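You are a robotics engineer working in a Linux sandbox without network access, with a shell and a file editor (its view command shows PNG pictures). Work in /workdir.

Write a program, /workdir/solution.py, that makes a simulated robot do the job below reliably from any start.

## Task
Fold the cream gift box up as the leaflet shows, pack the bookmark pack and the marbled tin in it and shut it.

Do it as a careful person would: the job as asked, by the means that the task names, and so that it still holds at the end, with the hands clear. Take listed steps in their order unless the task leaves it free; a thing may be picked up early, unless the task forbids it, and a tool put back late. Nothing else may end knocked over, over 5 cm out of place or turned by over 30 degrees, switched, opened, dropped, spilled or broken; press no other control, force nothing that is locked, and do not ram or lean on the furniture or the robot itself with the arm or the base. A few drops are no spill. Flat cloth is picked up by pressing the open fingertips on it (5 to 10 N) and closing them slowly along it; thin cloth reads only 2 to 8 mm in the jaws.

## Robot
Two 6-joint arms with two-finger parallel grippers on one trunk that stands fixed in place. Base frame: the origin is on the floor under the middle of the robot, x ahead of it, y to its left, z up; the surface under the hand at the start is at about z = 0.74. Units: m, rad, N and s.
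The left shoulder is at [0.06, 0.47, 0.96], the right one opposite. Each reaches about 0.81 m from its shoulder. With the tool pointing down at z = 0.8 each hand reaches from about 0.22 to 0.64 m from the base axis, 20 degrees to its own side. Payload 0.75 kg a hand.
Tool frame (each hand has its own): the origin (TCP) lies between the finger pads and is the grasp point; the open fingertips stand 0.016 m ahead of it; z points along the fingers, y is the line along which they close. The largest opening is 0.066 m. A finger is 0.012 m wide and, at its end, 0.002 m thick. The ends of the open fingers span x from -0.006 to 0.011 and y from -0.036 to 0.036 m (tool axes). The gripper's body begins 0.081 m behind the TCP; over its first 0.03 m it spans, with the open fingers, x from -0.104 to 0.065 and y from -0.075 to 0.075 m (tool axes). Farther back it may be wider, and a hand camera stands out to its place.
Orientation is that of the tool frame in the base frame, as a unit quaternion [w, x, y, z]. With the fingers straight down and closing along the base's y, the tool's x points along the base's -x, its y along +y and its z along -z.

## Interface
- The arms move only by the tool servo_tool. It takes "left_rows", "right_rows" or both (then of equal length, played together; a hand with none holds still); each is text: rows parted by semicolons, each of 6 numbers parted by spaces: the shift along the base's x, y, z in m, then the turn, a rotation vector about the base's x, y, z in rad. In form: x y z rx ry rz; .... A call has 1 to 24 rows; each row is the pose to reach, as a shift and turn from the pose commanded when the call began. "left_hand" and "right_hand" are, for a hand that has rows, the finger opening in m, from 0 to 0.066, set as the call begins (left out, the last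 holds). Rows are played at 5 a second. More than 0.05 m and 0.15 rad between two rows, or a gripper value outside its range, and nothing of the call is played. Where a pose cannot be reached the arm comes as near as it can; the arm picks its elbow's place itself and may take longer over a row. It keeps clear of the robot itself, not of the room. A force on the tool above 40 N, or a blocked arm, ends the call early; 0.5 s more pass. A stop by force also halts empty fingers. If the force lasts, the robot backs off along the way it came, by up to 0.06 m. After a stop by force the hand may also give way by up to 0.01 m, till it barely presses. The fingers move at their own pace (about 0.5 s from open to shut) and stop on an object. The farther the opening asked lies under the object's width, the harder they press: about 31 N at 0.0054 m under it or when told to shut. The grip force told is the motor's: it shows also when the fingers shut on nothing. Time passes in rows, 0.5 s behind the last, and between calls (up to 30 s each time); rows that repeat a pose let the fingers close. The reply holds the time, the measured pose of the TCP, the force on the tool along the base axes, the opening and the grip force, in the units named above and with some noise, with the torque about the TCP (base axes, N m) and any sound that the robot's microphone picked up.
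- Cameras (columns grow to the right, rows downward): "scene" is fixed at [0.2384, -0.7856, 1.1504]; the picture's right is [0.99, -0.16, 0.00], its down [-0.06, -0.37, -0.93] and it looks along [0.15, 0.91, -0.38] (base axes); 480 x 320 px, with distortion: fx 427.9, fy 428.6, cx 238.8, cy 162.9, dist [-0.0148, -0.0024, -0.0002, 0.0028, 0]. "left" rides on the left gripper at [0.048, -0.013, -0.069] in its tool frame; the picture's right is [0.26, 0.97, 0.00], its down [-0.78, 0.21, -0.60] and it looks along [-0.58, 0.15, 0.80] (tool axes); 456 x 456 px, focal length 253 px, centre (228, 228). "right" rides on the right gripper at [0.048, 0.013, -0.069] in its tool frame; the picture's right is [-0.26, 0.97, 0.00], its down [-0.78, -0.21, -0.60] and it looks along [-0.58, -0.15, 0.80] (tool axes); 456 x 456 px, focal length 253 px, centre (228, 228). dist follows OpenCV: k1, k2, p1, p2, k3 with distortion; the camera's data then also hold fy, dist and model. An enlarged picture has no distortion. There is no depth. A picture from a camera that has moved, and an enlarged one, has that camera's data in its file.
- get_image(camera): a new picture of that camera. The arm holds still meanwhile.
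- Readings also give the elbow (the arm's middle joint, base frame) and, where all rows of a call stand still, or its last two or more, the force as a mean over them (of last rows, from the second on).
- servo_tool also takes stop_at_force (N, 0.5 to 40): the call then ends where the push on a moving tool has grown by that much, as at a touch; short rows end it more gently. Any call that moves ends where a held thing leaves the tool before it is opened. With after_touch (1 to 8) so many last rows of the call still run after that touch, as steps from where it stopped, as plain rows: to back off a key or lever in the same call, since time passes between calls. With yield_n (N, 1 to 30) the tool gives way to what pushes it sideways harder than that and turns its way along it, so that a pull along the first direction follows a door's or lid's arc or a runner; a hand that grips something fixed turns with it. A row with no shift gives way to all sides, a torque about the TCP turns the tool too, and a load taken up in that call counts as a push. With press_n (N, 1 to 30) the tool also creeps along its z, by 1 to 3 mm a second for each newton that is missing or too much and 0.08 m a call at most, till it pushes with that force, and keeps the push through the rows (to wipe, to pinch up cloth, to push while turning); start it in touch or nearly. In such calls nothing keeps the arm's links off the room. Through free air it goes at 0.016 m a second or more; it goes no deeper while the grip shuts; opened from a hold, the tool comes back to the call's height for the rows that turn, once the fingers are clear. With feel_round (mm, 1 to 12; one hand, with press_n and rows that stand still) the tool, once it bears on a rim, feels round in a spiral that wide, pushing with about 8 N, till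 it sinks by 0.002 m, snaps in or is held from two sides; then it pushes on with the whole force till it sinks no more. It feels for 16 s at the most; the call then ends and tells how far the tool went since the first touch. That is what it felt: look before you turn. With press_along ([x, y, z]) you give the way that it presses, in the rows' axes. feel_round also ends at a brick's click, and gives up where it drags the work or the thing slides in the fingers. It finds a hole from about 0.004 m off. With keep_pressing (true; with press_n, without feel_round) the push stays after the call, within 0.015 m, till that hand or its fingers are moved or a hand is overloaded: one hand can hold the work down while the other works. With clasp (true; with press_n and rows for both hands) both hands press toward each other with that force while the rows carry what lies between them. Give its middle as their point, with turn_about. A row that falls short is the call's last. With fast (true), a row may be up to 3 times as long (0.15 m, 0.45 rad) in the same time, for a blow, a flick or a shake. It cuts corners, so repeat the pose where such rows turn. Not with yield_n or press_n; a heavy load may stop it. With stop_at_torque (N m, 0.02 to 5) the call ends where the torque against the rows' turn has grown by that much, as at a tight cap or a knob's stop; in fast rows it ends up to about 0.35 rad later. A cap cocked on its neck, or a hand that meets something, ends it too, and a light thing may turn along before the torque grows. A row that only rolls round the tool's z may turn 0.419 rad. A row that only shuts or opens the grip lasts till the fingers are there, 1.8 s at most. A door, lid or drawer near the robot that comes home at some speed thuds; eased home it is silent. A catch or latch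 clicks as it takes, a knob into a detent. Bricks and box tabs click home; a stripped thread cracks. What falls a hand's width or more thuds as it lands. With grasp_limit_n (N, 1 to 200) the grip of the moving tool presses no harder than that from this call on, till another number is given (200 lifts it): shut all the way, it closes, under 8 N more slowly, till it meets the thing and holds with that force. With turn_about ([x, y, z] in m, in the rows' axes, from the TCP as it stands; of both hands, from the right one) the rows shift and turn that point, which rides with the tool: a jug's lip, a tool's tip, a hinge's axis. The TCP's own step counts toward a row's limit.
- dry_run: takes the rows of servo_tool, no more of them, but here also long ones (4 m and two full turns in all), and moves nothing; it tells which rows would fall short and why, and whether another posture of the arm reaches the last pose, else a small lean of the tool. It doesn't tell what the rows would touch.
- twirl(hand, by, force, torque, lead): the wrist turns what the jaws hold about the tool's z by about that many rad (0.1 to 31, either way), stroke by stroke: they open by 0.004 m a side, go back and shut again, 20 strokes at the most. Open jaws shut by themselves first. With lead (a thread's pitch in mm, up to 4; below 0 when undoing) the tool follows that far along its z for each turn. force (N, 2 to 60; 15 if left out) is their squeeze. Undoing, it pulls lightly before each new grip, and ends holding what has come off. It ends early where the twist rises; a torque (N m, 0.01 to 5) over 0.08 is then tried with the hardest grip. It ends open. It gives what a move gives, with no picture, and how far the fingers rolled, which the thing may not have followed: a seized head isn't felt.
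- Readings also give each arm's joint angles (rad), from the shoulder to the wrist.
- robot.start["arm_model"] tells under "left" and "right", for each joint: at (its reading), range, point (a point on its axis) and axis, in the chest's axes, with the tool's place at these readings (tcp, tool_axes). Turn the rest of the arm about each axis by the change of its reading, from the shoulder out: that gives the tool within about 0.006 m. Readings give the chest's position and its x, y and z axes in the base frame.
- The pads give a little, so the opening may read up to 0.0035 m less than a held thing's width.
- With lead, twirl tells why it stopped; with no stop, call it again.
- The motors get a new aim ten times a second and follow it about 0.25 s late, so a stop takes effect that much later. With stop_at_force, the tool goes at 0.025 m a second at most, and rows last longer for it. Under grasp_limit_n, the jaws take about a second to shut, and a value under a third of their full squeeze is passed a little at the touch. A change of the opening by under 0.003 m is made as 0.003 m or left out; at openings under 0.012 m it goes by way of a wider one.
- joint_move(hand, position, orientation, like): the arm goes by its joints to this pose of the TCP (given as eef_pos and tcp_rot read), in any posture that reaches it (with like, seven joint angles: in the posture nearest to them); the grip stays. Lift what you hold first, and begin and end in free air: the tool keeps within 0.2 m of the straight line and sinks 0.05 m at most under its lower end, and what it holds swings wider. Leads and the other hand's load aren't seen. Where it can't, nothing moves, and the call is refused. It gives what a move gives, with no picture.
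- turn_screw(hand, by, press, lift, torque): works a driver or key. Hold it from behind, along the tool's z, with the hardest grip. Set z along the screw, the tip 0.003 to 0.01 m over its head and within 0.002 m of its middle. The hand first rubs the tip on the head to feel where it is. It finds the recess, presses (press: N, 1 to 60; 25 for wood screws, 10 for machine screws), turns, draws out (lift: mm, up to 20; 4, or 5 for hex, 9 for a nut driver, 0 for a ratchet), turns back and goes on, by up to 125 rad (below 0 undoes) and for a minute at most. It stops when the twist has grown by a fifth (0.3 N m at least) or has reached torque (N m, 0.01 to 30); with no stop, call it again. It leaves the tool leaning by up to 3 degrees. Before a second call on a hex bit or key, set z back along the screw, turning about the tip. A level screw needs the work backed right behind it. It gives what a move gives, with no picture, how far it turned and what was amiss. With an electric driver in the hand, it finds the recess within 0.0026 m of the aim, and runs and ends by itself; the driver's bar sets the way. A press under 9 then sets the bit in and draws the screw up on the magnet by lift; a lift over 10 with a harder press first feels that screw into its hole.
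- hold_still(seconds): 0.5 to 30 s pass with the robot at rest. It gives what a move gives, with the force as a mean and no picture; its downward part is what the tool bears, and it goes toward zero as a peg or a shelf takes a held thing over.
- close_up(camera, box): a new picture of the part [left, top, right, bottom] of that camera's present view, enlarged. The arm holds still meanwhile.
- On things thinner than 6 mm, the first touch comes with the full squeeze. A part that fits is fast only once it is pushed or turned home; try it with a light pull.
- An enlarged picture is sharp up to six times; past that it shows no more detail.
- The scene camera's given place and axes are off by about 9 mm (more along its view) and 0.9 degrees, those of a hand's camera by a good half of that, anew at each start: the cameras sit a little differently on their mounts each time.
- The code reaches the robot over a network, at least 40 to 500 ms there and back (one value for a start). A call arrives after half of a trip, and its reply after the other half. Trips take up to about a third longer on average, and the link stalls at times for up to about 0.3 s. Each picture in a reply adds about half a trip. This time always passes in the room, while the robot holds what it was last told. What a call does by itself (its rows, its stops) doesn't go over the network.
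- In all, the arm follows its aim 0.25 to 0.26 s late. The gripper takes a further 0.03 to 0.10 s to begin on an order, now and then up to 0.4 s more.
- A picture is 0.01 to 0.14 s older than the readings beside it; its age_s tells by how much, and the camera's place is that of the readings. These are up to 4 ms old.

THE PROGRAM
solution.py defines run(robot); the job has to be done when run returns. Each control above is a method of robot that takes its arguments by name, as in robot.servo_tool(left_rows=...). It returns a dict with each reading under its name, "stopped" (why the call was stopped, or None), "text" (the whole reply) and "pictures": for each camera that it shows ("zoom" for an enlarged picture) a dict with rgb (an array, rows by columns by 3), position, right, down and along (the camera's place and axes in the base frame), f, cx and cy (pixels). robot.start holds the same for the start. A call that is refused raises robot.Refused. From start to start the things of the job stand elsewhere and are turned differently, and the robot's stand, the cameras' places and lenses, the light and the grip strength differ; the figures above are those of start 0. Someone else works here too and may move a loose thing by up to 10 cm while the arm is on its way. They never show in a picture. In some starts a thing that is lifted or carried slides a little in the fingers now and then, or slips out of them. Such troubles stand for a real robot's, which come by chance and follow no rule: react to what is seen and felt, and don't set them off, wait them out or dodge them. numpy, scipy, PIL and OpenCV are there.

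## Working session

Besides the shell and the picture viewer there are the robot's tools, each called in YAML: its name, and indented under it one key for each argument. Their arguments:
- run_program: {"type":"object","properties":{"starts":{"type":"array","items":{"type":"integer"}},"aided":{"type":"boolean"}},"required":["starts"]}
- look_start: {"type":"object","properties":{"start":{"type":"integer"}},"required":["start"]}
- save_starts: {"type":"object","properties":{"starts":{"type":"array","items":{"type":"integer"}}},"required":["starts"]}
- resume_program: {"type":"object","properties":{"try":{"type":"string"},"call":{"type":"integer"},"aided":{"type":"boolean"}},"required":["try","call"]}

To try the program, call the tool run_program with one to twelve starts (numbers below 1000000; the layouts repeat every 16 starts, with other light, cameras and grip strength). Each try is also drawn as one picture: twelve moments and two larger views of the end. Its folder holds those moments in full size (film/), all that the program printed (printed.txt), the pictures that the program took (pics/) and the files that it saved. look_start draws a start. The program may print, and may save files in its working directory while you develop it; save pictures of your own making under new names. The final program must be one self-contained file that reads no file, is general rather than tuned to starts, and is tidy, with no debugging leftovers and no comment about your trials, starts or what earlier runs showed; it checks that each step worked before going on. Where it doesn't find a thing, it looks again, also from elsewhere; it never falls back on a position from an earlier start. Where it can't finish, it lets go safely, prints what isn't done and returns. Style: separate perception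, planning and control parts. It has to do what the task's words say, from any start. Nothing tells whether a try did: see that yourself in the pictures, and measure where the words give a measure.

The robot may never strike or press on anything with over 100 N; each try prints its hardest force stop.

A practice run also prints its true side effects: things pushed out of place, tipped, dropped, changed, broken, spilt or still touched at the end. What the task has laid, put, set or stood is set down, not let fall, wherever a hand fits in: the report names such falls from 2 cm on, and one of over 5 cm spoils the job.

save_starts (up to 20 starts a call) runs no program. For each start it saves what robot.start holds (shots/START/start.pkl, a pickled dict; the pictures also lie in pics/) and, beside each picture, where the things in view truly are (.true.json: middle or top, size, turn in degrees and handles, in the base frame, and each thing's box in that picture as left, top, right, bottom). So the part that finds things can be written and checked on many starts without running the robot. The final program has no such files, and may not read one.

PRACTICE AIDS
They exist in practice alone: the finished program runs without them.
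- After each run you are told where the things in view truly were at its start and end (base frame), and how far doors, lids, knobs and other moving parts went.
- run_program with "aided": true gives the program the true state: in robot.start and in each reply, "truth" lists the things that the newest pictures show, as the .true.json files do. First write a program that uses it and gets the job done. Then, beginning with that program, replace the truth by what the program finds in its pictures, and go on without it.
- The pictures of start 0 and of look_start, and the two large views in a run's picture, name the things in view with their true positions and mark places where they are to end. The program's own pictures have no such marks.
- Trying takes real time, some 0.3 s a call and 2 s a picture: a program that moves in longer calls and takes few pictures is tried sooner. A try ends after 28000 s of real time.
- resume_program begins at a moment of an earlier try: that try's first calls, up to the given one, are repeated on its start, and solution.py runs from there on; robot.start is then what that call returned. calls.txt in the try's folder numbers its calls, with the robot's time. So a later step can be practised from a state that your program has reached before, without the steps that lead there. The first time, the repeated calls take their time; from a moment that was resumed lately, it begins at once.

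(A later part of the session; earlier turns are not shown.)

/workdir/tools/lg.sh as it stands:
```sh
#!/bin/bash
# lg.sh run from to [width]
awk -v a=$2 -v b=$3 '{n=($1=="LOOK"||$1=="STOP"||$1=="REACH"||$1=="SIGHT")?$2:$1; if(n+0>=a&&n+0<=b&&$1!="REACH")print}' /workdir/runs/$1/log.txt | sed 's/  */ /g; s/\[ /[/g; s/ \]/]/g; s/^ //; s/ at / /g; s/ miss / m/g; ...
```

run_program:
  starts: [49,51,52,55,56,59]
  aided: true

```text
start 49: the program ran to its end; ended at 917 s after 541 calls; force stops 1, the hardest at 41 N; side effects: none; picture: runs/070_start49/film.png
truly, at the start (base frame, m): cream gift box middle [0.377, 0.007, 0.741], turned -35.0 degrees; bookmark pack middle [0.484, -0.275, 0.749], turned 56.0 degrees; cream gift box inside top [0.378, 0.009, 0.743], turned -35.0 degrees; marbled tin middle [0.303, -0.23, 0.75], turned -14.0 degrees; cream gift box left side middle [0.283, 0.074, 0.741], turned to 0.0 degrees (shut 90.0, open 0.0); cream gift box left front ear middle [0.23, -0.002, 0.741], turned to -0.0 degrees (shut 90.0, open 0.0); cream gift box left back ear middle [0.335, 0.147, 0.741], turned to 0.0 degrees (shut 90.0, open 0.0); cream gift box right front ear middle [0.418, -0.135, 0.741], turned to -0.0 degrees (shut 90.0, open 0.0); cream gift box front wall middle [0.325, -0.067, 0.741], turned to -0.0 degrees (shut 90.0, open 0.0); cream gift box wall top middle [0.309, -0.089, 0.741], turned to -0.0 degrees (shut 90.0, open 0.0); cream gift box back wall middle [0.429, 0.081, 0.741], turned to -0.0 degrees (shut 90.0, open 0.0); cream gift box inner wall middle [0.294, -0.11, 0.741], turned to 0.0 degrees (shut 90.0, open 0.0); cream gift box left lid wing middle [0.395, 0.213, 0.741], turned to 0.0 degrees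 (shut 90.0, open 0.0); cream gift box lid middle [0.478, 0.15, 0.741], turned to -0.0 degrees (shut 90.0, open 0.0); cream gift box right side middle [0.471, -0.059, 0.741], turned to 0.0 degrees (shut 90.0, open 0.0); cream gift box right back ear middle [0.523, 0.014, 0.741], turned to 0.0 degrees (shut 90.0, open 0.0)
truly, at the end (base frame, m): cream gift box middle [0.39, -0.001, 0.741], turned -7.0 degrees; bookmark pack middle [0.356, 0.004, 0.752], turned 173.0 degrees; cream gift box inside top [0.39, 0.001, 0.743], turned -7.0 degrees; marbled tin middle [0.422, -0.002, 0.753], turned 7.0 degrees; cream gift box wall top middle [0.382, -0.064, 0.789], turned to 82.2 degrees (shut 90.0, open 0.0); cream gift box left back ear middle [0.332, 0.07, 0.765], turned to 89.4 degrees (shut 90.0, open 0.0); cream gift box front wall middle [0.382, -0.067, 0.765], turned to 89.4 degrees (shut 90.0, open 0.0); cream gift box lid flap middle [0.383, -0.055, 0.774], turned to 88.6 degrees (shut 90.0, open 0.0); cream gift box inner wall middle [0.382, -0.06, 0.766], turned to 96.9 degrees (shut 90.0, open 0.0); cream gift box back wall middle [0.398, 0.067, 0.765], turned to 87.1 degrees (shut 90.0, open 0.0); cream gift box right front ear middle [0.444, -0.071, 0.766], turned to 89.6 degrees (shut 90.0, open 0.0); cream gift box right back ear middle [0.462, 0.055, 0.765], turned to 89.4 degrees (shut 90.0, open 0.0); cream gift box lid middle [0.39, 0.007, 0.791], turned to 90.6 degrees (shut 90.0, open 0.0); cream gift box left lid wing middle [0.304, 0.014, 0.774], turned to 90.2 degrees (shut 90.0, open 0.0); cream gift box left side middle [0.298, 0.01, 0.765], turned to 88.9 degrees (shut 90.0, open 0.0); cream gift box right lid wing middle [0.475, -0.007,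 0.774], turned to 96.2 degrees (shut 90.0, open 0.0)
truly, parts that move: cream gift box left side turns from 90 (shut) to 0 (open) degrees: 0 at the start, 0 to 144.4 on the way, 88.9 at the end; cream gift box left front ear turns from 90 (shut) to 0 (open) degrees: -0 at the start, -23 to 154.7 on the way, 89.6 at the end; cream gift box left back ear turns from 90 (shut) to 0 (open) degrees: 0 at the start, -23 to 163.4 on the way, 89.4 at the end; cream gift box right front ear turns from 90 (shut) to 0 (open) degrees: -0 at the start, -20.1 to 146.2 on the way, 89.6 at the end; cream gift box front wall turns from 90 (shut) to 0 (open) degrees: -0 at the start, -0.2 to 91.2 on the way, 89.4 at the end; cream gift box wall top turns from 90 (shut) to 0 (open) degrees: -0 at the start, -0.1 to 98.4 on the way, 82.2 at the end; cream gift box back wall turns from 90 (shut) to 0 (open) degrees: -0 at the start, -6.7 to 90.5 on the way, 87.1 at the end; cream gift box inner wall turns from 90 (shut) to 0 (open) degrees: 0 at the start, -1.5 to 109.1 on the way, 96.9 at the end
0 things @0-47 t74 [374.7   3.2 -35.6] 
1 room @47-47 t74 [374.7   3.2 -35.6] 
2 ready @47-84 t143 [391.4 134.5  -2.4] 
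3 up @84-164 t271 [391.  142.1  -3.1] ns=84 nfe=-7 nbe=-7 fs=85 ffe=-6 fbe=-6
4 wall @164-175 t287 [388.8 142.4  -3.2] ri=7 ns=84 nfe=-7 nbe=-7 fs=84 ffe=-6 fbe=-6
5 in @175-207 t352 [388.4 144.3  -3.2] ri=7 ns=83 nbe=91 fs=85 ffe=-6 fbe=88
6 in @207-251 t432 [386.6  -4.   -2.7] ri=7 ns=84 nfe=83 nbe=91 fs=83 ffe=81 fbe=88
7 wall @251-293 t511 [386.4  -4.1  -3.2] fr=90 ri=80 in=99 ns=89 nfe=90 nbe=87 fs=89 ffe=90 fbe=88
STOP 312 row 3 (left hand):  41 N (the readings are from after the stop); 
Trouble: stopped in row 3 (left hand): the force on the tool passed its limit at 41 N (the readings are from after the stop); the commanded pose is now the measured one @312
8 up @293-436 t745 [385.6  -1.8  -6.6] fr=90 ri=80 in=99 fl=54 ns=89 nbe=87 nw=97 fs=89 fbe=88 fw=98
9 wall @436-452 t775 [388.2  -2.3  -6.4] fr=90 ri=80 in=99 ba=35 fl=52 ns=89 nbe=89 nw=90 fs=89 ffe=90 fbe=88
Trouble: the bookmark pack is not in the hand @463
10 pack @452-488 t831 [387.5  -2.1  -6.4] fr=90 ri=80 in=99 ba=35 fl=52 ns=89 nbe=89 nw=90 fs=89 ffe=90 fbe=88
11 tin @488-508 t860 [387.1  -2.1  -6.3] fr=90 ri=80 in=99 ba=35 fl=52 ns=89 nw=90 fs=89 ffe=90 fbe=88 fw=98
12 box @508-539 t910 [387.4  -1.2  -7.1] fr=89 ri=82 in=97 ba=87 li=91 fl=89 ns=89 nbe=89 nw=90 fs=89 ffe=90 fw=96

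start 51: the program ran to its end; ended at 958 s after 563 calls; force stops 1, the hardest at 40 N; side effects: none; picture: runs/070_start51/film.png
truly, at the start (base frame, m): cream gift box middle [0.452, 0.147, 0.741], turned -165.0 degrees; bookmark pack middle [0.258, -0.233, 0.749], turned -144.0 degrees; cream gift box inside top [0.453, 0.146, 0.743], turned -165.0 degrees; marbled tin middle [0.582, -0.269, 0.75], turned -146.0 degrees; cream gift box right side middle [0.341, 0.117, 0.741], turned to 0.0 degrees (shut 90.0, open 0.0); cream gift box right front ear middle [0.317, 0.206, 0.741], turned to -0.0 degrees (shut 90.0, open 0.0); cream gift box right back ear middle [0.365, 0.03, 0.741], turned to 0.0 degrees (shut 90.0, open 0.0); cream gift box front wall middle [0.428, 0.234, 0.741], turned to -0.0 degrees (shut 90.0, open 0.0); cream gift box back wall middle [0.476, 0.06, 0.741], turned to -0.0 degrees (shut 90.0, open 0.0); cream gift box wall top middle [0.421, 0.26, 0.741], turned to -0.0 degrees (shut 90.0, open 0.0); cream gift box right lid wing middle [0.399, -0.052, 0.741], turned to 0.0 degrees (shut 90.0, open 0.0); cream gift box inner wall middle [0.414, 0.286, 0.741], turned to 0.0 degrees (shut 90.0, open 0.0); cream gift box lid flap middle [0.52, -0.1, 0.741], turned to 0.0 degrees (shut 90.0, open 0.0); cream gift box lid middle [0.499, -0.022, 0.741], turned to -0.0 degrees (shut 90.0, open 0.0); cream gift box left side middle [0.563, 0.178, 0.741], turned to 0.0 degrees (shut 90.0, open 0.0); cream gift box left front ear middle [0.539, 0.267, 0.741], turned to -0.0 degrees (shut 90.0, open 0.0)
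truly, at the end (base frame, m): cream gift box middle [0.385, -0.004, 0.741], turned 0.0 degrees; bookmark pack middle [0.348, -0.002, 0.752], turned 0.0 degrees; cream gift box inside top [0.385, -0.003, 0.743], turned 0.0 degrees; cream gift box wall top middle [0.385, -0.068, 0.789], turned to 84.5 degrees (shut 90.0, open 0.0); cream gift box front wall middle [0.385, -0.071, 0.765], turned to 89.4 degrees (shut 90.0, open 0.0); cream gift box lid flap middle [0.385, -0.06, 0.774], turned to 88.6 degrees (shut 90.0, open 0.0); cream gift box inner wall middle [0.385, -0.064, 0.766], turned to 94.6 degrees (shut 90.0, open 0.0); cream gift box left back ear middle [0.319, 0.059, 0.765], turned to 89.4 degrees (shut 90.0, open 0.0); cream gift box back wall middle [0.385, 0.063, 0.765], turned to 87.1 degrees (shut 90.0, open 0.0); cream gift box right front ear middle [0.447, -0.068, 0.765], turned to 89.6 degrees (shut 90.0, open 0.0); cream gift box right back ear middle [0.45, 0.059, 0.765], turned to 89.4 degrees (shut 90.0, open 0.0); cream gift box lid middle [0.385, 0.003, 0.791], turned to 90.5 degrees (shut 90.0, open 0.0); cream gift box left lid wing middle [0.298, -0.001, 0.774], turned to 89.6 degrees (shut 90.0, open 0.0); cream gift box left side middle [0.293, -0.005, 0.765], turned to 89.2 degrees (shut 90.0, open 0.0); cream gift box right lid wing middle [0.47, 0.0, 0.774], turned to 96.4 degrees (shut 90.0, open 0.0); cream gift box right side middle [0.476, -0.004, 0.765], turned to 89.6 degrees (shut 90.0, open 0.0)
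truly, parts that move: cream gift box right side turns from 90 (shut) to 0 (open) degrees: 0 at the start, 0 to 145 on the way, 89.6 at the end; cream gift box right front ear turns from 90 (shut) to 0 (open) degrees: -0 at the start, -24.6 to 147.6 on the way, 89.6 at the end; cream gift box right back ear turns from 90 (shut) to 0 (open) degrees: 0 at the start, -24.6 to 158.2 on the way, 89.4 at the end; cream gift box front wall turns from 90 (shut) to 0 (open) degrees: -0 at the start, -0.2 to 91.3 on the way, 89.4 at the end; cream gift box back wall turns from 90 (shut) to 0 (open) degrees: -0 at the start, -7.2 to 90.6 on the way, 87.1 at the end; cream gift box wall top turns from 90 (shut) to 0 (open) degrees: -0 at the start, -0.1 to 97.8 on the way, 84.5 at the end; cream gift box right lid wing turns from 90 (shut) to 0 (open) degrees: 0 at the start, 0 to 165.4 on the way, 96.4 at the end; cream gift box inner wall turns from 90 (shut) to 0 (open) degrees: 0 at the start, -1.2 to 107.2 on the way, 94.6 at the end
0 things @0-48 t79 [ 455.8  142.5 -165.2] 
1 room @48-57 t98 [ 455.8  142.5 -165.2] 
2 ready @57-132 t226 [388.4 106.   -3.1] 
STOP 179 row 2 (left hand):  40 N (the readings are from after the stop); 
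Trouble: stopped in row 2 (left hand): the force on the tool passed its limit at 40 N (the readings are from after the stop); the commanded pose is now the measured one @179
3 up @132-228 t372 [373.8 139.2  -1.2] ns=84 nbe=-8 fs=85 ffe=-8 fbe=-8
4 wall @228-239 t388 [372.6 144.4  -1.7] ri=6 ns=84 nfe=-8 nbe=-8 fs=85 ffe=-8 fbe=-8
5 in @239-271 t454 [371.9 147.4  -1.8] ri=6 ns=85 nbe=91 fs=83 ffe=-8 fbe=89
6 in @271-319 t538 [386.7  11.4  -0.7] ri=6 ns=85 nfe=82 nbe=90 fs=85 ffe=82 fbe=89
7 wall @319-374 t646 [385.7  10.8  -1. ] fr=90 ri=80 in=99 ns=89 nfe=90 nbe=90 fs=90 ffe=90 fbe=86
8 up @374-469 t808 [384.8  -8.7   0.3] fr=90 ri=80 in=99 fl=51 nfe=90 nbe=90 nw=96 fs=90 fbe=86 fw=98
9 wall @469-485 t838 [387.   -8.6   0.6] fr=90 ri=80 in=99 fl=50 ns=89 nfe=90 nbe=90 nw=90 fs=90 ffe=90 fbe=89
10 pack @485-507 t871 [387.5  -8.5   0.4] fr=90 ri=80 in=99 ba=36 fl=50 ns=89 nfe=90 nbe=90 nw=90 ffe=90 fbe=89
11 tin @507-530 t901 [388.5  -7.    0.2] fr=90 ri=80 in=99 ba=36 fl=50 ns=89 nfe=90 nbe=90 nw=90 ffe=90 fw=98
12 box @530-561 t951 [386.5  -4.9  -0.6] fr=89 ri=84 in=95 ba=87 li=90 fl=89 ns=89 nfe=90 nbe=89 nw=90 ffe=90 fw=96

start 52: the program ran to its end; ended at 825 s after 469 calls; force stops 0; side effects: none; picture: runs/070_start52/film.png
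truly, at the start (base frame, m): cream gift box middle [0.434, 0.026, 0.741], turned -26.0 degrees; bookmark pack middle [0.569, -0.234, 0.749], turned 89.0 degrees; cream gift box inside top [0.435, 0.028, 0.743], turned -26.0 degrees; marbled tin middle [0.411, -0.24, 0.75], turned -14.0 degrees; cream gift box left side middle [0.331, 0.077, 0.741], turned to 0.0 degrees (shut 90.0, open 0.0); cream gift box left front ear middle [0.29, -0.006, 0.741], turned to -0.0 degrees (shut 90.0, open 0.0); cream gift box left back ear middle [0.37, 0.157, 0.741], turned to 0.0 degrees (shut 90.0, open 0.0); cream gift box front wall middle [0.395, -0.055, 0.741], turned to -0.0 degrees (shut 90.0, open 0.0); cream gift box wall top middle [0.383, -0.079, 0.741], turned to -0.0 degrees (shut 90.0, open 0.0); cream gift box inner wall middle [0.371, -0.103, 0.741], turned to 0.0 degrees (shut 90.0, open 0.0); cream gift box right front ear middle [0.497, -0.107, 0.741], turned to -0.0 degrees (shut 90.0, open 0.0); cream gift box back wall middle [0.474, 0.107, 0.741], turned to -0.0 degrees (shut 90.0, open 0.0); cream gift box left lid wing middle [0.418, 0.232, 0.741], turned to 0.0 degrees (shut 90.0, open 0.0); cream gift box lid middle [0.511, 0.184, 0.741], turned to -0.0 degrees (shut 90.0, open 0.0); cream gift box right side middle [0.538, -0.024, 0.741], turned to 0.0 degrees (shut 90.0, open 0.0); cream gift box right back ear middle [0.577, 0.056, 0.741], turned to 0.0 degrees (shut 90.0, open 0.0)
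truly, at the end (base frame, m): cream gift box middle [0.381, 0.002, 0.741], turned -5.0 degrees; bookmark pack middle [0.346, 0.005, 0.752], turned 175.0 degrees; cream gift box inside top [0.381, 0.004, 0.743], turned -5.0 degrees; marbled tin middle [0.411, 0.001, 0.753], turned 14.0 degrees; cream gift box wall top middle [0.375, -0.061, 0.789], turned to 83.5 degrees (shut 90.0, open 0.0); cream gift box left back ear middle [0.321, 0.071, 0.765], turned to 89.4 degrees (shut 90.0, open 0.0); cream gift box front wall middle [0.375, -0.064, 0.765], turned to 89.4 degrees (shut 90.0, open 0.0); cream gift box lid flap middle [0.376, -0.053, 0.775], turned to 88.8 degrees (shut 90.0, open 0.0); cream gift box back wall middle [0.387, 0.07, 0.765], turned to 87.1 degrees (shut 90.0, open 0.0); cream gift box inner wall middle [0.376, -0.057, 0.766], turned to 95.6 degrees (shut 90.0, open 0.0); cream gift box right back ear middle [0.451, 0.06, 0.765], turned to 89.4 degrees (shut 90.0, open 0.0); cream gift box lid middle [0.381, 0.01, 0.791], turned to 90.3 degrees (shut 90.0, open 0.0); cream gift box left lid wing middle [0.295, 0.013, 0.774], turned to 91.7 degrees (shut 90.0, open 0.0); cream gift box left side middle [0.289, 0.01, 0.765], turned to 88.9 degrees (shut 90.0, open 0.0); cream gift box right lid wing middle [0.467, -0.001, 0.774], turned to 90.9 degrees (shut 90.0, open 0.0); cream gift box right side middle [0.472, -0.006, 0.765], turned to 89.6 degrees (shut 90.0, open 0.0)
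truly, parts that move: cream gift box left side turns from 90 (shut) to 0 (open) degrees: 0 at the start, 0 to 141.8 on the way, 88.9 at the end; cream gift box left front ear turns from 90 (shut) to 0 (open) degrees: -0 at the start, -16.1 to 152.2 on the way, 89.6 at the end; cream gift box left back ear turns from 90 (shut) to 0 (open) degrees: 0 at the start, -16.1 to 161.7 on the way, 89.4 at the end; cream gift box front wall turns from 90 (shut) to 0 (open) degrees: -0 at the start, -0.6 to 90.9 on the way, 89.4 at the end; cream gift box wall top turns from 90 (shut) to 0 (open) degrees: -0 at the start, -0.2 to 97.8 on the way, 83.5 at the end; cream gift box inner wall turns from 90 (shut) to 0 (open) degrees: 0 at the start, -1.3 to 108.7 on the way, 95.6 at the end; cream gift box right front ear turns from 90 (shut) to 0 (open) degrees: -0 at the start, -43.6 to 149.2 on the way, 89.6 at the end; cream gift box back wall turns from 90 (shut) to 0 (open) degrees: -0 at the start, -6.7 to 90.6 on the way, 87.1 at the end
0 things @0-47 t82 [434.9  22.5 -26.7] 
1 room @47-47 t82 [434.9  22.5 -26.7] 
2 ready @47-93 t164 [395.9 130.4  -2.2] 
3 up @93-171 t293 [397.3 133.9  -2. ] ns=82 nfe=-2 nbe=-2 fs=88 ffe=-19 fbe=-19
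4 wall @171-182 t310 [395.6 137.6  -2.1] ri=7 ns=82 nfe=-2 nbe=-2 fs=88 ffe=-19 fbe=-19
5 in @182-221 t387 [396.2 139.7  -2.4] ri=7 ns=83 nbe=91 fs=86 ffe=-19 fbe=89
6 in @221-262 t464 [389.1   3.6  -3.4] ri=7 ns=83 nfe=84 nbe=90 fs=86 ffe=84 fbe=88
7 wall @262-301 t538 [391.3   3.8  -3.2] fr=90 ri=79 in=100 ns=89 nfe=90 nbe=89 fs=90 ffe=90 fbe=88
8 up @301-378 t672 [380.8   0.6  -6.1] fr=90 ri=79 fl=50 ns=89 nfe=90 nbe=89 nw=94 fs=90 fbe=88 fw=92
9 wall @378-394 t703 [382.5  -0.2  -5.7] fr=90 ri=79 in=100 fl=49 ns=89 nfe=90 nbe=89 nw=92 fs=90 ffe=90 fbe=89
10 pack @394-416 t737 [383.    0.9  -5.6] fr=90 ri=79 in=100 ba=37 fl=49 ns=89 nfe=90 nbe=89 nw=92 ffe=90 fbe=89
11 tin @416-436 t766 [382.8   0.8  -5.5] fr=90 ri=79 in=100 ba=37 fl=49 nfe=90 nw=92 fs=90 ffe=90 fbe=89 fw=92
12 box @436-467 t818 [381.5   0.9  -5.4] fr=89 ri=84 in=96 ba=87 li=90 fl=89 ns=89 nfe=90 nbe=89 nw=92 ffe=90 fw=91

start 55: the program ran to its end; ended at 1059 s after 633 calls; force stops 0; side effects: none; picture: runs/070_start55/film.png
truly, at the start (base frame, m): cream gift box middle [0.532, 0.281, 0.741], turned -23.0 degrees; bookmark pack middle [0.537, -0.024, 0.749], turned -117.0 degrees; cream gift box inside top [0.533, 0.283, 0.743], turned -23.0 degrees; marbled tin middle [0.352, 0.087, 0.75], turned -172.0 degrees; cream gift box left back ear middle [0.462, 0.409, 0.741], turned to 0.0 degrees (shut 90.0, open 0.0); cream gift box left side middle [0.426, 0.327, 0.741], turned to 0.0 degrees (shut 90.0, open 0.0); cream gift box left lid wing middle [0.507, 0.486, 0.741], turned to 0.0 degrees (shut 90.0, open 0.0); cream gift box left front ear middle [0.39, 0.242, 0.741], turned to -0.0 degrees (shut 90.0, open 0.0); cream gift box back wall middle [0.568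, 0.364, 0.741], turned to -0.0 degrees (shut 90.0, open 0.0); cream gift box lid middle [0.601, 0.442, 0.741], turned to -0.0 degrees (shut 90.0, open 0.0); cream gift box front wall middle [0.496, 0.198, 0.741], turned to -0.0 degrees (shut 90.0, open 0.0); cream gift box wall top middle [0.486, 0.174, 0.741], turned to -0.0 degrees (shut 90.0, open 0.0); cream gift box inner wall middle [0.475, 0.149, 0.741], turned to -0.0 degrees (shut 90.0, open 0.0); cream gift box lid flap middle [0.633, 0.516, 0.741], turned to 0.0 degrees (shut 90.0, open 0.0); cream gift box right back ear middle [0.673, 0.318, 0.741], turned to 0.0 degrees (shut 90.0, open 0.0); cream gift box right side middle [0.638, 0.236, 0.741], turned to 0.0 degrees (shut 90.0, open 0.0)
truly, at the end (base frame, m): cream gift box middle [0.416, -0.01, 0.741], turned -6.0 degrees; bookmark pack middle [0.383, -0.007, 0.752], turned -5.0 degrees; cream gift box inside top [0.416, -0.008, 0.743], turned -6.0 degrees; cream gift box wall top middle [0.41, -0.073, 0.789], turned to 84.2 degrees (shut 90.0, open 0.0); cream gift box front wall middle [0.409, -0.076, 0.765], turned to 89.4 degrees (shut 90.0, open 0.0); cream gift box left back ear middle [0.357, 0.06, 0.765], turned to 89.5 degrees (shut 90.0, open 0.0); cream gift box inner wall middle [0.41, -0.069, 0.766], turned to 94.9 degrees (shut 90.0, open 0.0); cream gift box lid flap middle [0.411, -0.065, 0.77], turned to 87.1 degrees (shut 90.0, open 0.0); cream gift box back wall middle [0.423, 0.058, 0.765], turned to 87.3 degrees (shut 90.0, open 0.0); cream gift box right front ear middle [0.472, -0.079, 0.765], turned to 89.6 degrees (shut 90.0, open 0.0); cream gift box left lid wing middle [0.33, 0.003, 0.771], turned to 90.5 degrees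 (shut 90.0, open 0.0); cream gift box right back ear middle [0.487, 0.047, 0.765], turned to 89.5 degrees (shut 90.0, open 0.0); cream gift box lid middle [0.417, -0.002, 0.789], turned to 92.5 degrees (shut 90.0, open 0.0); cream gift box left side middle [0.325, -0.001, 0.765], turned to 89.1 degrees (shut 90.0, open 0.0); cream gift box right lid wing middle [0.502, -0.014, 0.771], turned to 91.7 degrees (shut 90.0, open 0.0); cream gift box right side middle [0.507, -0.019, 0.765], turned to 89.1 degrees (shut 90.0, open 0.0)
truly, parts that move: cream gift box left back ear turns from 90 (shut) to 0 (open) degrees: 0 at the start, -15 to 161.8 on the way, 89.5 at the end; cream gift box left side turns from 90 (shut) to 0 (open) degrees: 0 at the start, 0 to 141.7 on the way, 89.1 at the end; cream gift box left lid wing turns from 90 (shut) to 0 (open) degrees: 0 at the start, 0 to 162.7 on the way, 90.5 at the end; cream gift box left front ear turns from 90 (shut) to 0 (open) degrees: -0 at the start, -15.1 to 153 on the way, 89.6 at the end; cream gift box back wall turns from 90 (shut) to 0 (open) degrees: -0 at the start, -10.2 to 90.6 on the way, 87.3 at the end; cream gift box lid turns from 90 (shut) to 0 (open) degrees: -0 at the start, -0.4 to 92.5 on the way, 92.5 at the end; cream gift box front wall turns from 90 (shut) to 0 (open) degrees: -0 at the start, -0.2 to 91.4 on the way, 89.4 at the end; cream gift box wall top turns from 90 (shut) to 0 (open) degrees: -0 at the start, -0.1 to 98.2 on the way, 84.2 at the end
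0 things @0-47 t74 [523.  283.3 -22.8] 
1 room @47-90 t145 [523.  283.3 -22.8] 
2 ready @90-139 t228 [399.2 126.6  -5.8] 
3 up @139-260 t419 [372.6 141.7  -5.5] ns=82 fs=82
4 wall @260-271 t434 [369.5 143.3  -5.6] ri=7 ns=82 fs=82
5 in @271-307 t503 [369.4 146.3  -6. ] ri=7 ns=83 nbe=92 fs=81 fbe=89
6 in @307-349 t580 [389.1   6.2  -5.3] ri=7 ns=83 nfe=84 nbe=91 fs=82 ffe=82 fbe=88
7 wall @349-388 t651 [389.6   5.6  -4.9] fr=90 ri=80 in=99 ns=89 nfe=90 nbe=89 fs=89 ffe=90 fbe=88
8 up @388-539 t902 [406.7  -7.6  -4.9] fr=90 ri=80 fl=53 ns=89 nfe=90 nbe=89 nw=95 fs=89 fbe=88 fw=93
9 wall @539-555 t932 [409.5  -7.7  -4.3] fr=90 ri=80 in=99 fl=52 ns=89 nfe=90 nbe=89 nw=90 fs=89 ffe=90 fbe=89
10 pack @555-579 t970 [410.   -7.3  -4.2] fr=90 ri=80 in=99 ba=37 fl=52 ns=89 nfe=90 nbe=89 nw=90 ffe=90 fbe=89
REACH 596 right  2 (row 2: the arm is stretched; short by 0.004 m and 0.0 rad)
11 tin @579-600 t1001 [410.5  -7.6  -4.2] fr=90 ri=80 in=99 ba=37 fl=52 nfe=90 nw=90 fs=89 ffe=90 fbe=89 fw=93
12 box @600-631 t1051 [410.2  -6.6  -5.1] fr=89 ri=84 in=95 ba=87 li=92 fl=87 ns=89 nfe=90 nbe=90 nw=90 ffe=90 fw=92

start 56: the program ran to its end; ended at 929 s after 516 calls; force stops 0; side effects: none; picture: runs/070_start56/film.png
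truly, at the start (base frame, m): cream gift box middle [0.39, -0.01, 0.741], turned -25.0 degrees; bookmark pack middle [0.311, -0.255, 0.749], turned 165.0 degrees; cream gift box inside top [0.391, -0.008, 0.743], turned -25.0 degrees; marbled tin middle [0.498, -0.228, 0.75], turned -101.0 degrees; cream gift box left side middle [0.286, 0.039, 0.741], turned to 0.0 degrees (shut 90.0, open 0.0); cream gift box back wall middle [0.428, 0.072, 0.741], turned to -0.0 degrees (shut 90.0, open 0.0); cream gift box left back ear middle [0.324, 0.12, 0.741], turned to 0.0 degrees (shut 90.0, open 0.0); cream gift box front wall middle [0.352, -0.092, 0.741], turned to -0.0 degrees (shut 90.0, open 0.0); cream gift box left front ear middle [0.247, -0.045, 0.741], turned to -0.0 degrees (shut 90.0, open 0.0); cream gift box left lid wing middle [0.371, 0.196, 0.741], turned to 0.0 degrees (shut 90.0, open 0.0); cream gift box lid middle [0.464, 0.149, 0.741], turned to -0.0 degrees (shut 90.0, open 0.0); cream gift box wall top middle [0.34, -0.116, 0.741], turned to -0.0 degrees (shut 90.0, open 0.0); cream gift box right side middle [0.494, -0.058, 0.741], turned to 0.0 degrees (shut 90.0, open 0.0); cream gift box right back ear middle [0.532, 0.023, 0.741], turned to 0.0 degrees (shut 90.0, open 0.0); cream gift box inner wall middle [0.329, -0.14, 0.741], turned to 0.0 degrees (shut 90.0, open 0.0); cream gift box right front ear middle [0.455, -0.142, 0.741], turned to -0.0 degrees (shut 90.0, open 0.0)
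truly, at the end (base frame, m): cream gift box middle [0.379, -0.01, 0.741], turned -2.0 degrees; bookmark pack middle [0.346, -0.007, 0.752], turned 178.0 degrees; cream gift box inside top [0.379, -0.008, 0.743], turned -2.0 degrees; marbled tin middle [0.411, -0.007, 0.753], turned -65.0 degrees; cream gift box wall top middle [0.377, -0.073, 0.789], turned to 82.8 degrees (shut 90.0, open 0.0); cream gift box front wall middle [0.377, -0.077, 0.765], turned to 89.4 degrees (shut 90.0, open 0.0); cream gift box lid flap middle [0.377, -0.065, 0.776], turned to 89.0 degrees (shut 90.0, open 0.0); cream gift box inner wall middle [0.377, -0.07, 0.766], turned to 96.3 degrees (shut 90.0, open 0.0); cream gift box left back ear middle [0.315, 0.055, 0.765], turned to 89.4 degrees (shut 90.0, open 0.0); cream gift box back wall middle [0.381, 0.058, 0.765], turned to 87.1 degrees (shut 90.0, open 0.0); cream gift box right back ear middle [0.446, 0.052, 0.765], turned to 89.3 degrees (shut 90.0, open 0.0); cream gift box lid middle [0.379, -0.003, 0.792], turned to 90.1 degrees (shut 90.0, open 0.0); cream gift box left lid wing middle [0.292, -0.004, 0.774], turned to 88.9 degrees (shut 90.0, open 0.0); cream gift box left side middle [0.287, -0.007, 0.765], turned to 88.9 degrees (shut 90.0, open 0.0); cream gift box right lid wing middle [0.465, -0.009, 0.774], turned to 94.6 degrees (shut 90.0, open 0.0); cream gift box right side middle [0.471, -0.013, 0.765], turned to 88.9 degrees (shut 90.0, open 0.0)
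truly, parts that move: cream gift box left side turns from 90 (shut) to 0 (open) degrees: 0 at the start, 0 to 149.2 on the way, 88.9 at the end; cream gift box back wall turns from 90 (shut) to 0 (open) degrees: -0 at the start, -10 to 90.5 on the way, 87.1 at the end; cream gift box left back ear turns from 90 (shut) to 0 (open) degrees: 0 at the start, -34.9 to 162.1 on the way, 89.4 at the end; cream gift box front wall turns from 90 (shut) to 0 (open) degrees: -0 at the start, -1.6 to 90.8 on the way, 89.4 at the end; cream gift box left front ear turns from 90 (shut) to 0 (open) degrees: -0 at the start, -34.9 to 153.2 on the way, 89.6 at the end; cream gift box left lid wing turns from 90 (shut) to 0 (open) degrees: 0 at the start, 0 to 161.9 on the way, 88.9 at the end; cream gift box lid turns from 90 (shut) to 0 (open) degrees: -0 at the start, -0.2 to 90.1 on the way, 90.1 at the end; cream gift box wall top turns from 90 (shut) to 0 (open) degrees: -0 at the start, -0.3 to 96.4 on the way, 82.8 at the end
0 things @0-48 t80 [393.   -5.2 -24.6] 
1 room @48-48 t80 [393.   -5.2 -24.6] 
2 ready @48-85 t153 [397.9 131.2  -1.6] 
3 up @85-172 t302 [396.1 134.1  -0.5] ns=82 nbe=-18 fs=85 ffe=-8 fbe=-8
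4 wall @172-183 t320 [393.  138.1  -0.5] ri=8 ns=82 nfe=-18 nbe=-18 fs=85 ffe=-8 fbe=-8
5 in @183-217 t392 [386.2 141.9   1.2] ri=8 ns=83 nbe=91 fs=86 ffe=-8 fbe=90
6 in @217-261 t477 [388.6   1.    1.6] ri=8 ns=84 nfe=85 nbe=91 fs=86 ffe=83 fbe=90
7 wall @261-300 t552 [388.6   4.7   1.8] fr=90 ri=80 in=99 ns=89 nfe=90 nbe=90 fs=89 ffe=90 fbe=90
8 up @300-425 t773 [378.3  -2.9  -1.1] fr=90 ri=80 in=99 fl=49 ns=89 nfe=90 nbe=90 nw=95 fbe=89 fw=96
9 wall @425-441 t804 [381.9  -5.   -1. ] fr=90 ri=80 in=99 fl=49 ns=89 nfe=90 nbe=90 nw=89 fs=89 ffe=90 fbe=89
10 pack @441-463 t838 [382.2  -3.4  -0.8] fr=90 ri=80 in=99 ba=34 fl=49 ns=89 nfe=90 nbe=90 nw=89 ffe=90 fbe=89
11 tin @463-483 t868 [381.1  -4.2  -0.8] fr=90 ri=80 in=99 fl=49 ns=89 nfe=90 nw=89 fs=89 ffe=90 fbe=89 fw=96
12 box @483-514 t921 [379.8  -4.7  -1. ] fr=89 ri=83 in=96 ba=87 li=90 fl=89 ns=89 nfe=90 nbe=89 nw=89 ffe=90 fw=95

start 59: the program ran to its end; ended at 837 s after 517 calls; force stops 0; side effects: none; picture: runs/070_start59/film.png
truly, at the start (base frame, m): cream gift box middle [0.447, 0.014, 0.741], turned -18.0 degrees; bookmark pack middle [0.624, -0.247, 0.749], turned -49.0 degrees; cream gift box inside top [0.448, 0.015, 0.743], turned -18.0 degrees; marbled tin middle [0.427, -0.264, 0.75], turned 122.0 degrees; cream gift box left side middle [0.338, 0.049, 0.741], turned to 0.0 degrees (shut 90.0, open 0.0); cream gift box left back ear middle [0.366, 0.135, 0.741], turned to 0.0 degrees (shut 90.0, open 0.0); cream gift box left front ear middle [0.309, -0.038, 0.741], turned to -0.0 degrees (shut 90.0, open 0.0); cream gift box back wall middle [0.475, 0.1, 0.741], turned to -0.0 degrees (shut 90.0, open 0.0); cream gift box front wall middle [0.419, -0.072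, 0.741], turned to -0.0 degrees (shut 90.0, open 0.0); cream gift box left lid wing middle [0.403, 0.215, 0.741], turned to 0.0 degrees (shut 90.0, open 0.0); cream gift box wall top middle [0.411, -0.098, 0.741], turned to -0.0 degrees (shut 90.0, open 0.0); cream gift box lid middle [0.501, 0.18, 0.741], turned to -0.0 degrees (shut 90.0, open 0.0); cream gift box inner wall middle [0.403, -0.123, 0.741], turned to 0.0 degrees (shut 90.0, open 0.0); cream gift box right side middle [0.557, -0.022, 0.741], turned to 0.0 degrees (shut 90.0, open 0.0); cream gift box right back ear middle [0.584, 0.063, 0.741], turned to 0.0 degrees (shut 90.0, open 0.0); cream gift box right front ear middle [0.528, -0.11, 0.741], turned to -0.0 degrees (shut 90.0, open 0.0)
truly, at the end (base frame, m): cream gift box middle [0.378, -0.001, 0.741], turned -7.0 degrees; bookmark pack middle [0.345, 0.003, 0.752], turned -7.0 degrees; cream gift box inside top [0.378, 0.001, 0.743], turned -7.0 degrees; marbled tin middle [0.41, -0.003, 0.753], turned 148.0 degrees; cream gift box wall top middle [0.37, -0.064, 0.789], turned to 88.5 degrees (shut 90.0, open 0.0); cream gift box left back ear middle [0.321, 0.07, 0.765], turned to 89.4 degrees (shut 90.0, open 0.0); cream gift box back wall middle [0.386, 0.067, 0.765], turned to 87.3 degrees (shut 90.0, open 0.0); cream gift box front wall middle [0.37, -0.067, 0.765], turned to 89.4 degrees (shut 90.0, open 0.0); cream gift box inner wall middle [0.371, -0.06, 0.766], turned to 90.6 degrees (shut 90.0, open 0.0); cream gift box lid flap middle [0.371, -0.055, 0.769], turned to 86.7 degrees (shut 90.0, open 0.0); cream gift box right back ear middle [0.451, 0.055, 0.765], turned to 89.4 degrees (shut 90.0, open 0.0); cream gift box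 lid middle [0.379, 0.007, 0.788], turned to 92.9 degrees (shut 90.0, open 0.0); cream gift box left lid wing middle [0.292, 0.014, 0.771], turned to 90.6 degrees (shut 90.0, open 0.0); cream gift box left side middle [0.287, 0.011, 0.765], turned to 89.2 degrees (shut 90.0, open 0.0); cream gift box right lid wing middle [0.464, -0.007, 0.771], turned to 93.0 degrees (shut 90.0, open 0.0); cream gift box right side middle [0.469, -0.012, 0.765], turned to 89.2 degrees (shut 90.0, open 0.0)
truly, parts that move: cream gift box left side turns from 90 (shut) to 0 (open) degrees: 0 at the start, 0 to 148.2 on the way, 89.2 at the end; cream gift box left back ear turns from 90 (shut) to 0 (open) degrees: 0 at the start, -34.4 to 162.8 on the way, 89.4 at the end; cream gift box left front ear turns from 90 (shut) to 0 (open) degrees: -0 at the start, -34.4 to 153.1 on the way, 89.6 at the end; cream gift box back wall turns from 90 (shut) to 0 (open) degrees: -0 at the start, -6.2 to 90.5 on the way, 87.3 at the end; cream gift box front wall turns from 90 (shut) to 0 (open) degrees: -0 at the start, -2.4 to 90.6 on the way, 89.4 at the end; cream gift box left lid wing turns from 90 (shut) to 0 (open) degrees: 0 at the start, 0 to 163.2 on the way, 90.6 at the end; cream gift box wall top turns from 90 (shut) to 0 (open) degrees: -0 at the start, -0.2 to 98.4 on the way, 88.5 at the end; cream gift box lid turns from 90 (shut) to 0 (open) degrees: -0 at the start, -0.2 to 92.9 on the way, 92.9 at the end
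0 things @0-47 t76 [449.6  16.2 -18.2] 
1 room @47-47 t76 [449.6  16.2 -18.2] 
2 ready @47-84 t141 [402.1 127.9  -1.4] 
3 up @84-170 t271 [405.7 131.5  -2.8] ns=85 nbe=-14 fs=82 ffe=-2 fbe=-2
4 wall @170-190 t298 [386.1 146.4  -3.1] ri=7 ns=85 nfe=-14 nbe=-14 fs=82 ffe=-2 fbe=-2
5 in @190-221 t359 [384.9 150.8  -2.7] ri=7 ns=84 nbe=91 fs=83 ffe=-2 fbe=89
6 in @221-263 t433 [386.5   4.2  -4. ] ri=8 ns=87 nfe=84 nbe=90 fs=83 ffe=83 fbe=89
7 wall @263-304 t507 [388.7   5.   -4.1] fr=90 ri=80 in=99 ns=89 nfe=90 nbe=90 fs=89 ffe=90 fbe=89
8 up @304-426 t695 [381.9   2.5  -6.8] fr=90 ri=80 in=99 fl=52 ns=89 nbe=90 nw=95 fs=89 fbe=88 fw=94
9 wall @426-442 t725 [382.3   2.3  -6.6] fr=90 ri=80 in=99 fl=51 ns=89 nfe=90 nbe=90 nw=91 fs=89 ffe=90 fbe=89
10 pack @442-464 t757 [382.6   2.5  -6.7] fr=90 ri=80 in=99 ba=37 fl=51 ns=89 nfe=90 nbe=90 nw=91 ffe=90 fbe=89
11 tin @464-484 t782 [382.6   3.1  -6.7] fr=90 ri=80 in=99 fl=51 nfe=90 nbe=90 nw=91 fs=89 ffe=90 fbe=89 fw=94
12 box @484-515 t830 [379.8   3.6  -7.1] fr=89 ri=88 in=91 ba=87 li=93 fl=87 ns=89 nfe=90 nbe=89 nw=91 ffe=90 fw=93
```

```bash
cd /workdir; cp -r src src_070; tools/lg.sh 070_start49 304 316 120; tools/lg.sh 070_start51 172 180 120; tools/lg.sh 070_start49 458 470 170; for s in 49 51 52 55 56 59; do grep "^LOOK" runs/070_start$s/log.txt | tail -1 | grep -oE "q=[0-9.]+| (ba|li|fl)=[^ ]*" | tr '\n' ' '; echo; done
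```

```text
304 t536 L n2 [-106.5 184.5 93.] m[-12.5 -0.5 39.3] w65.8 F[4. -7. -4.] g0 | fr=90 ri=80 in=99 ns=89 nbe=87 nw=8 fs=89 f
305 t538 L n3 [-107.1 184.6 72.9] m[-1.1 -0.4 -21.6] w65.8 F[1. -1. 4.] g0 | fr=90 ri=80 in=99 ns=89 nbe=87 nw=8 fs=89 f
LOOK 306 l box ok=1 q=0.80 n=243 tries=1 cpu0.7 spot [386.5 -4.9 -2.9] d[-0.1 -0.1 0.2] bias [-0. -0.1 1.7] err [-2. -2.
307 t540 L n2 [-98.7 186. 29.6] m[6.4 0.4 -42.9] w65.8 F[1. -0. 3.] g0 | fr=90 ri=80 in=99 ns=89 nbe=87 nw=8 fs=89 fbe=8
308 t542 L n5 [-98.6 185.8 1.9] m[-0.6 0.8 -28.] w65.6 F[2. -1. 26.] g0 | fr=90 ri=80 in=99 ns=89 nbe=87 nw=8 fs=89 fbe=
309 t543 L n4 [-96.6 186. 2.1] m[1.3 1. 1.] w59.0 F[-2. 1. 21.] g9 | fr=90 ri=80 in=99 ns=89 nbe=87 nw=8 fs=89 fbe=88
310 t546 L n6 [-86.3 186.3 20.3] m[8.7 1.3 19.2] w42.0 F[-4. 0. 22.] g7 | fr=90 ri=80 in=99 ns=89 nbe=87 nw=78 fs=89 fbe
311 t547 L n24 [-89. 186.2 21.4] m[-8.2 1.2 1.2] w29.5 F[5. -1. 7.] g12 | fr=90 ri=80 in=99 ns=89 nbe=87 nw=64 fs=89 fbe
STOP 311 row 3 (left hand): the held thing left the tool; 
312 t548 L n23 [-82.4 182.3 26.] m[6.6 -3.9 4.5] w20.9 F[11. -6. 4.] g6 | fr=90 ri=80 in=99 ns=89 nbe=87 nw=68 fs=89 fbe
STOP 312 row 3 (left hand): 41 N (the readings are from after the stop); 
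313 t550 L n1 [-81.5 183.1 31.9] m[0.9 0.9 5.9] w11.9 F[9. -7. 4.] g19 | fr=90 ri=80 in=99 ns=89 nbe=87 nw=79 fs=89 fbe=
314 t552 L n5 [-52.6 185. 54.1] m[29.8 2.7 26.1] w66.0 F[-11. 6. 3.] g0 | fr=90 ri=80 in=99 ns=89 nbe=87 nw=41 fs=89 fbe
315 t553 L n2 [-54.1 184.7 65.9] m[-4.9 2.9 7.5] w66.0 F[12. -8. -7.] g0 | fr=90 ri=80 in=99 ns=89 nbe=87 nw=41 fs=89 fb
316 t555 L n7 [-73.1 273.2 219.5] m[-23.9 91.4 147.2] w66.0 F[7. -4. 2.] g0 | fr=90 ri=80 in=99 ns=89 nbe=87 nw=41 ffe=9
172 t282 L n1 [-87.2 0.3 63.1] m[22.9 0.1 -9.4] w65.9 F[-5. 6. 3.] g0 | ns=58
173 t284 L n7 [-88.3 0.6 0.9] m[0.2 0.6 -62.3] w65.9 F[3. -4. 20.] g0 | ns=58
174 t286 L n4 [-82.7 1.9 1.3] m[5.8 1.9 -1.2] w49.0 F[2. -2. 16.] g3 | ns=69
175 t288 L n6 [-67.3 2.4 9.5] m[18.1 2.4 7.] w21.6 F[-10. 6. 24.] g8 | ns=140 nfe=-8 nbe=-8
176 t293 L n24 [-66.7 2.3 8.7] m[-4.8 2.3 -1.8] w19.4 F[-6. 3. 17.] g6 | ns=145 nfe=-24 nbe=-24
177 t294 L n1 [-66.7 2.3 8.7] m[-4.8 2.3 -1.8] w19.4 F[-6. 3. 17.] g6 | ns=145 nfe=-24 nbe=-24
178 t296 L n1 [-70. 2.2 10.] m[-8.1 2.2 -0.5] w25.9 F[5. -3. 12.] g0 | ns=130 nfe=-8 nbe=-8
179 t297 L n5 [-72. 0.6 13.9] m[-5.9 0.6 1.9] w32.4 F[-3. 1. 2.] g0 | ns=117 nfe=-8 nbe=-8
STOP 179 row 2 (left hand): 40 N (the readings are from after the stop); 
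180 t298 L n1 [-72. 0.8 13.9] m[-0. 0.2 0.] w30.2 F[6. -6. -4.] g1 | ns=114 nfe=-8 nbe=-8
458 t787 R n8 [121. -258.6 97.] m[7.1 17.2 -87.6] w66.0 F[1. 1. 3.] g0 | fr=90 ri=80 in=99 ba=35 fl=52 nbe=89 nw=90 fs=89 ffe=90 fbe=88 fw=98
459 t788 R n3 [121. -258.4 73.9] m[-1.6 1.9 -22.1] w66.0 F[1. -1. 3.] g0 | fr=90 ri=80 in=99 ba=35 fl=52 nbe=89 nw=90 fs=89 ffe=90 fbe=88 fw=98
LOOK 460 r bookmark pack ok=1 q=0.78 n=66 tries=1 cpu0.0 spot [483. -274.4 56.2] d[1.9 0.2 0.3] bias [-0.9 -0.2 1.3] true [484. -275. 749.] 56
461 t790 R n2 [123.9 -258.3 29.2] m[1.3 2. -44.8] w66.0 F[1. 1. 3.] g0 | fr=90 ri=80 in=99 ba=35 fl=52 nbe=89 nw=90 fs=89 ffe=90 fbe=88 fw=98
462 t791 R n3 [123. -259.7 3.4] m[-1.5 0.2 -25.6] w66.0 F[1. -0. 4.] g0 | fr=90 ri=80 in=99 ba=35 fl=52 nbe=89 nw=90 fs=89 ffe=90 fbe=88 fw=98
463 t796 R n7 [122.6 -260.4 1.8] m[-1.9 -0.5 -2.2] w0.0 F[-4. -2. 3.] g6 | fr=90 ri=80 in=99 ba=35 fl=52 nbe=89 nw=90 fs=89 ffe=90 fbe=88 fw=98
464 t796 R n1 [119.3 -261.6 2.1] m[-5.2 -1.7 -1.9] w0.0 F[5. 2. -7.] g6 | fr=90 ri=80 in=99 ba=35 fl=52 nbe=89 nw=90 fs=89 ffe=90 fbe=88 fw=98
465 t799 R n5 [122.6 -258.6 48.5] m[-1.9 1.3 42.5] w66.0 F[1. 1. -7.] g0 | fr=90 ri=80 in=99 ba=35 fl=52 nbe=89 nw=90 fs=89 ffe=90 fbe=88 fw=98
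466 t800 R n4 [122.3 -258.4 157.6] m[-2.1 1.5 106.6] w66.0 F[1. 2. -6.] g0 | fr=90 ri=80 in=99 ba=35 fl=52 nbe=89 nw=90 fs=89 ffe=90 fbe=88 fw=98
467 t802 R n4 [-28.5 -269.3 220.6] m[-152.9 -9.4 61.] w66.0 F[7. 5. -1.] g0 | fr=90 ri=80 in=99 ba=35 fl=52 ns=89 nbe=89 nw=90 ffe=90 fbe=88 fw=98
468 t803 R n3 [-30. -270.5 197.2] m[-1.9 2. -24.8] w66.0 F[-1. -1. 2.] g0 | fr=90 ri=80 in=99 ba=35 fl=52 ns=89 nbe=89 nw=90 ffe=90 fbe=88 fw=98
469 t805 R n7 [116. -272. 205.7] m[144.1 0.5 5.7] w66.0 F[-8. -3. -1.] g0 | fr=90 ri=80 in=99 ba=35 fl=52 ns=89 nbe=89 nw=90 ffe=90 fbe=88 fw=98
470 t807 R n3 [116.3 -271. 184.] m[-0.8 1.9 -22.6] w66.0 F[1. 1. 4.] g0 | fr=90 ri=80 in=99 ba=35 fl=52 ns=89 nbe=89 nw=90 ffe=90 fbe=88 fw=98
q=0.88  ba=88/87~1  li=89/91~1  fl=89/89~5 
q=0.84  ba=89/87~1  li=88/90~1  fl=90/89~5 
q=0.86  ba=88/87~1  li=89/90~1  fl=89/89~5 
q=0.78  ba=91/87~1  li=87/92~2  fl=92/87~5 
q=0.87  ba=89/87~1  li=88/90~1  fl=90/89~5 
q=0.81  ba=89/87~1  li=90/93~1  fl=90/87~5 
```

```bash
cd /workdir; cat tools/claws.py | head -30; python3 tools/claws.py '070*' | cut -c1-200 | tail -50
```

```text
import re,sys,glob
import numpy as np
pat=re.compile(r'\s+(\d+) t\d+ L n(\d+) at \[(.*?)\] miss \[(.*?)\] w([\d.]+) F\[(.*?)\](?: g\d+)? \| (.*)')
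V=lambda s: np.array(s.split(),float)
for g in sys.argv[1:]:
  for d in sorted(glob.glob('runs/'+g)):
    L=[pat.match(l) for l in open(d+"/log.txt") if " R n" not in l]; L=[(int(m[1]),int(m[2]),V(m[3]),V(m[4]),float(m[5]),V(m[6]),dict((k,int(v)) for k,v in re.findall(r'(\w+)=(-?\d+)',m[7]))) for m in L if m]
    out=[]
    for a,b,c in zip(L,L[1:],L[2:]):
        if a[4]>64 and a[5][2]>12 and b[1]==4 and b[0]==a[0]+1 and c[0]==a[0]+2 and b[4]<64.5:
            x,y=a[2][:2]
            k='fl' if y>215 else 'ri' if y<-100 else ('nw' if x<0 else 'fw') if y>150 else 'ns' if x<0 else 'fs'
            out.append('%s%d>%d(%.0f,%.0f|%.0f)'%(k,a[6].get(k,0),c[6].get(k,0),b[4],c[4],np.linalg.norm(c[5])))
    print(d[5:],' '.join(out[:26]))
070_start49 ns0>43(59,54|18) ns17>75(60,46|18) ns35>110(59,34|19) ns55>138(52,22|23) fs0>43(58,54|21) fs17>76(58,47|18) fs36>116(59,30|16) fs60>138(53,25|18) ri0>28(59,56|23) nw0>8(58,40|9) nw8>78(59,
070_start51 ns0>42(59,53|21) ns16>70(56,44|23) ns34>117(56,25|15) ns58>140(49,22|27) fs0>39(55,50|19) fs15>68(57,46|17) fs32>123(56,22|12) fs62>141(49,21|19) nw0>24(58,45|18) nw24>109(57,30|15) nw84>1
070_start52 ns0>42(57,53|21) ns16>70(56,45|19) ns33>107(58,34|14) ns53>138(51,21|25) fs0>43(60,53|18) fs18>76(57,46|17) fs36>126(52,23|17) fs65>139(52,26|20) ri0>27(59,55|18) nw0>61(59,50|20) nw27>108
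070_start55 ns0>0(58,43|12) ns0>0(59,31|9) ns0>4(59,40|12) ns5>54(59,48|16) ns24>80(59,41|21) ns39>122(52,24|15) ns62>138(48,20|20) fs0>5(58,23|14) fs5>47(60,44|12) fs27>97(60,40|16) fs50>134(54,23|17
070_start56 ns0>0(64,31|8) ns0>40(56,51|22) ns16>73(58,47|20) ns34>104(58,36|19) ns54>138(50,21|23) fs0>43(60,55|22) fs17>76(60,47|16) fs37>117(57,30|17) fs61>140(41,22|17) ri0>28(60,56|17) nw0>6(57,3
070_start59 ns0>3(60,36|10) ns3>44(60,49|17) ns19>78(59,44|20) ns37>118(52,25|16) ns58>138(52,25|24) fs0>9(58,43|14) fs9>63(57,49|18) fs28>98(58,38|17) fs50>134(53,23|20) ri0>28(61,56|19) nw0>5(58,41|
```

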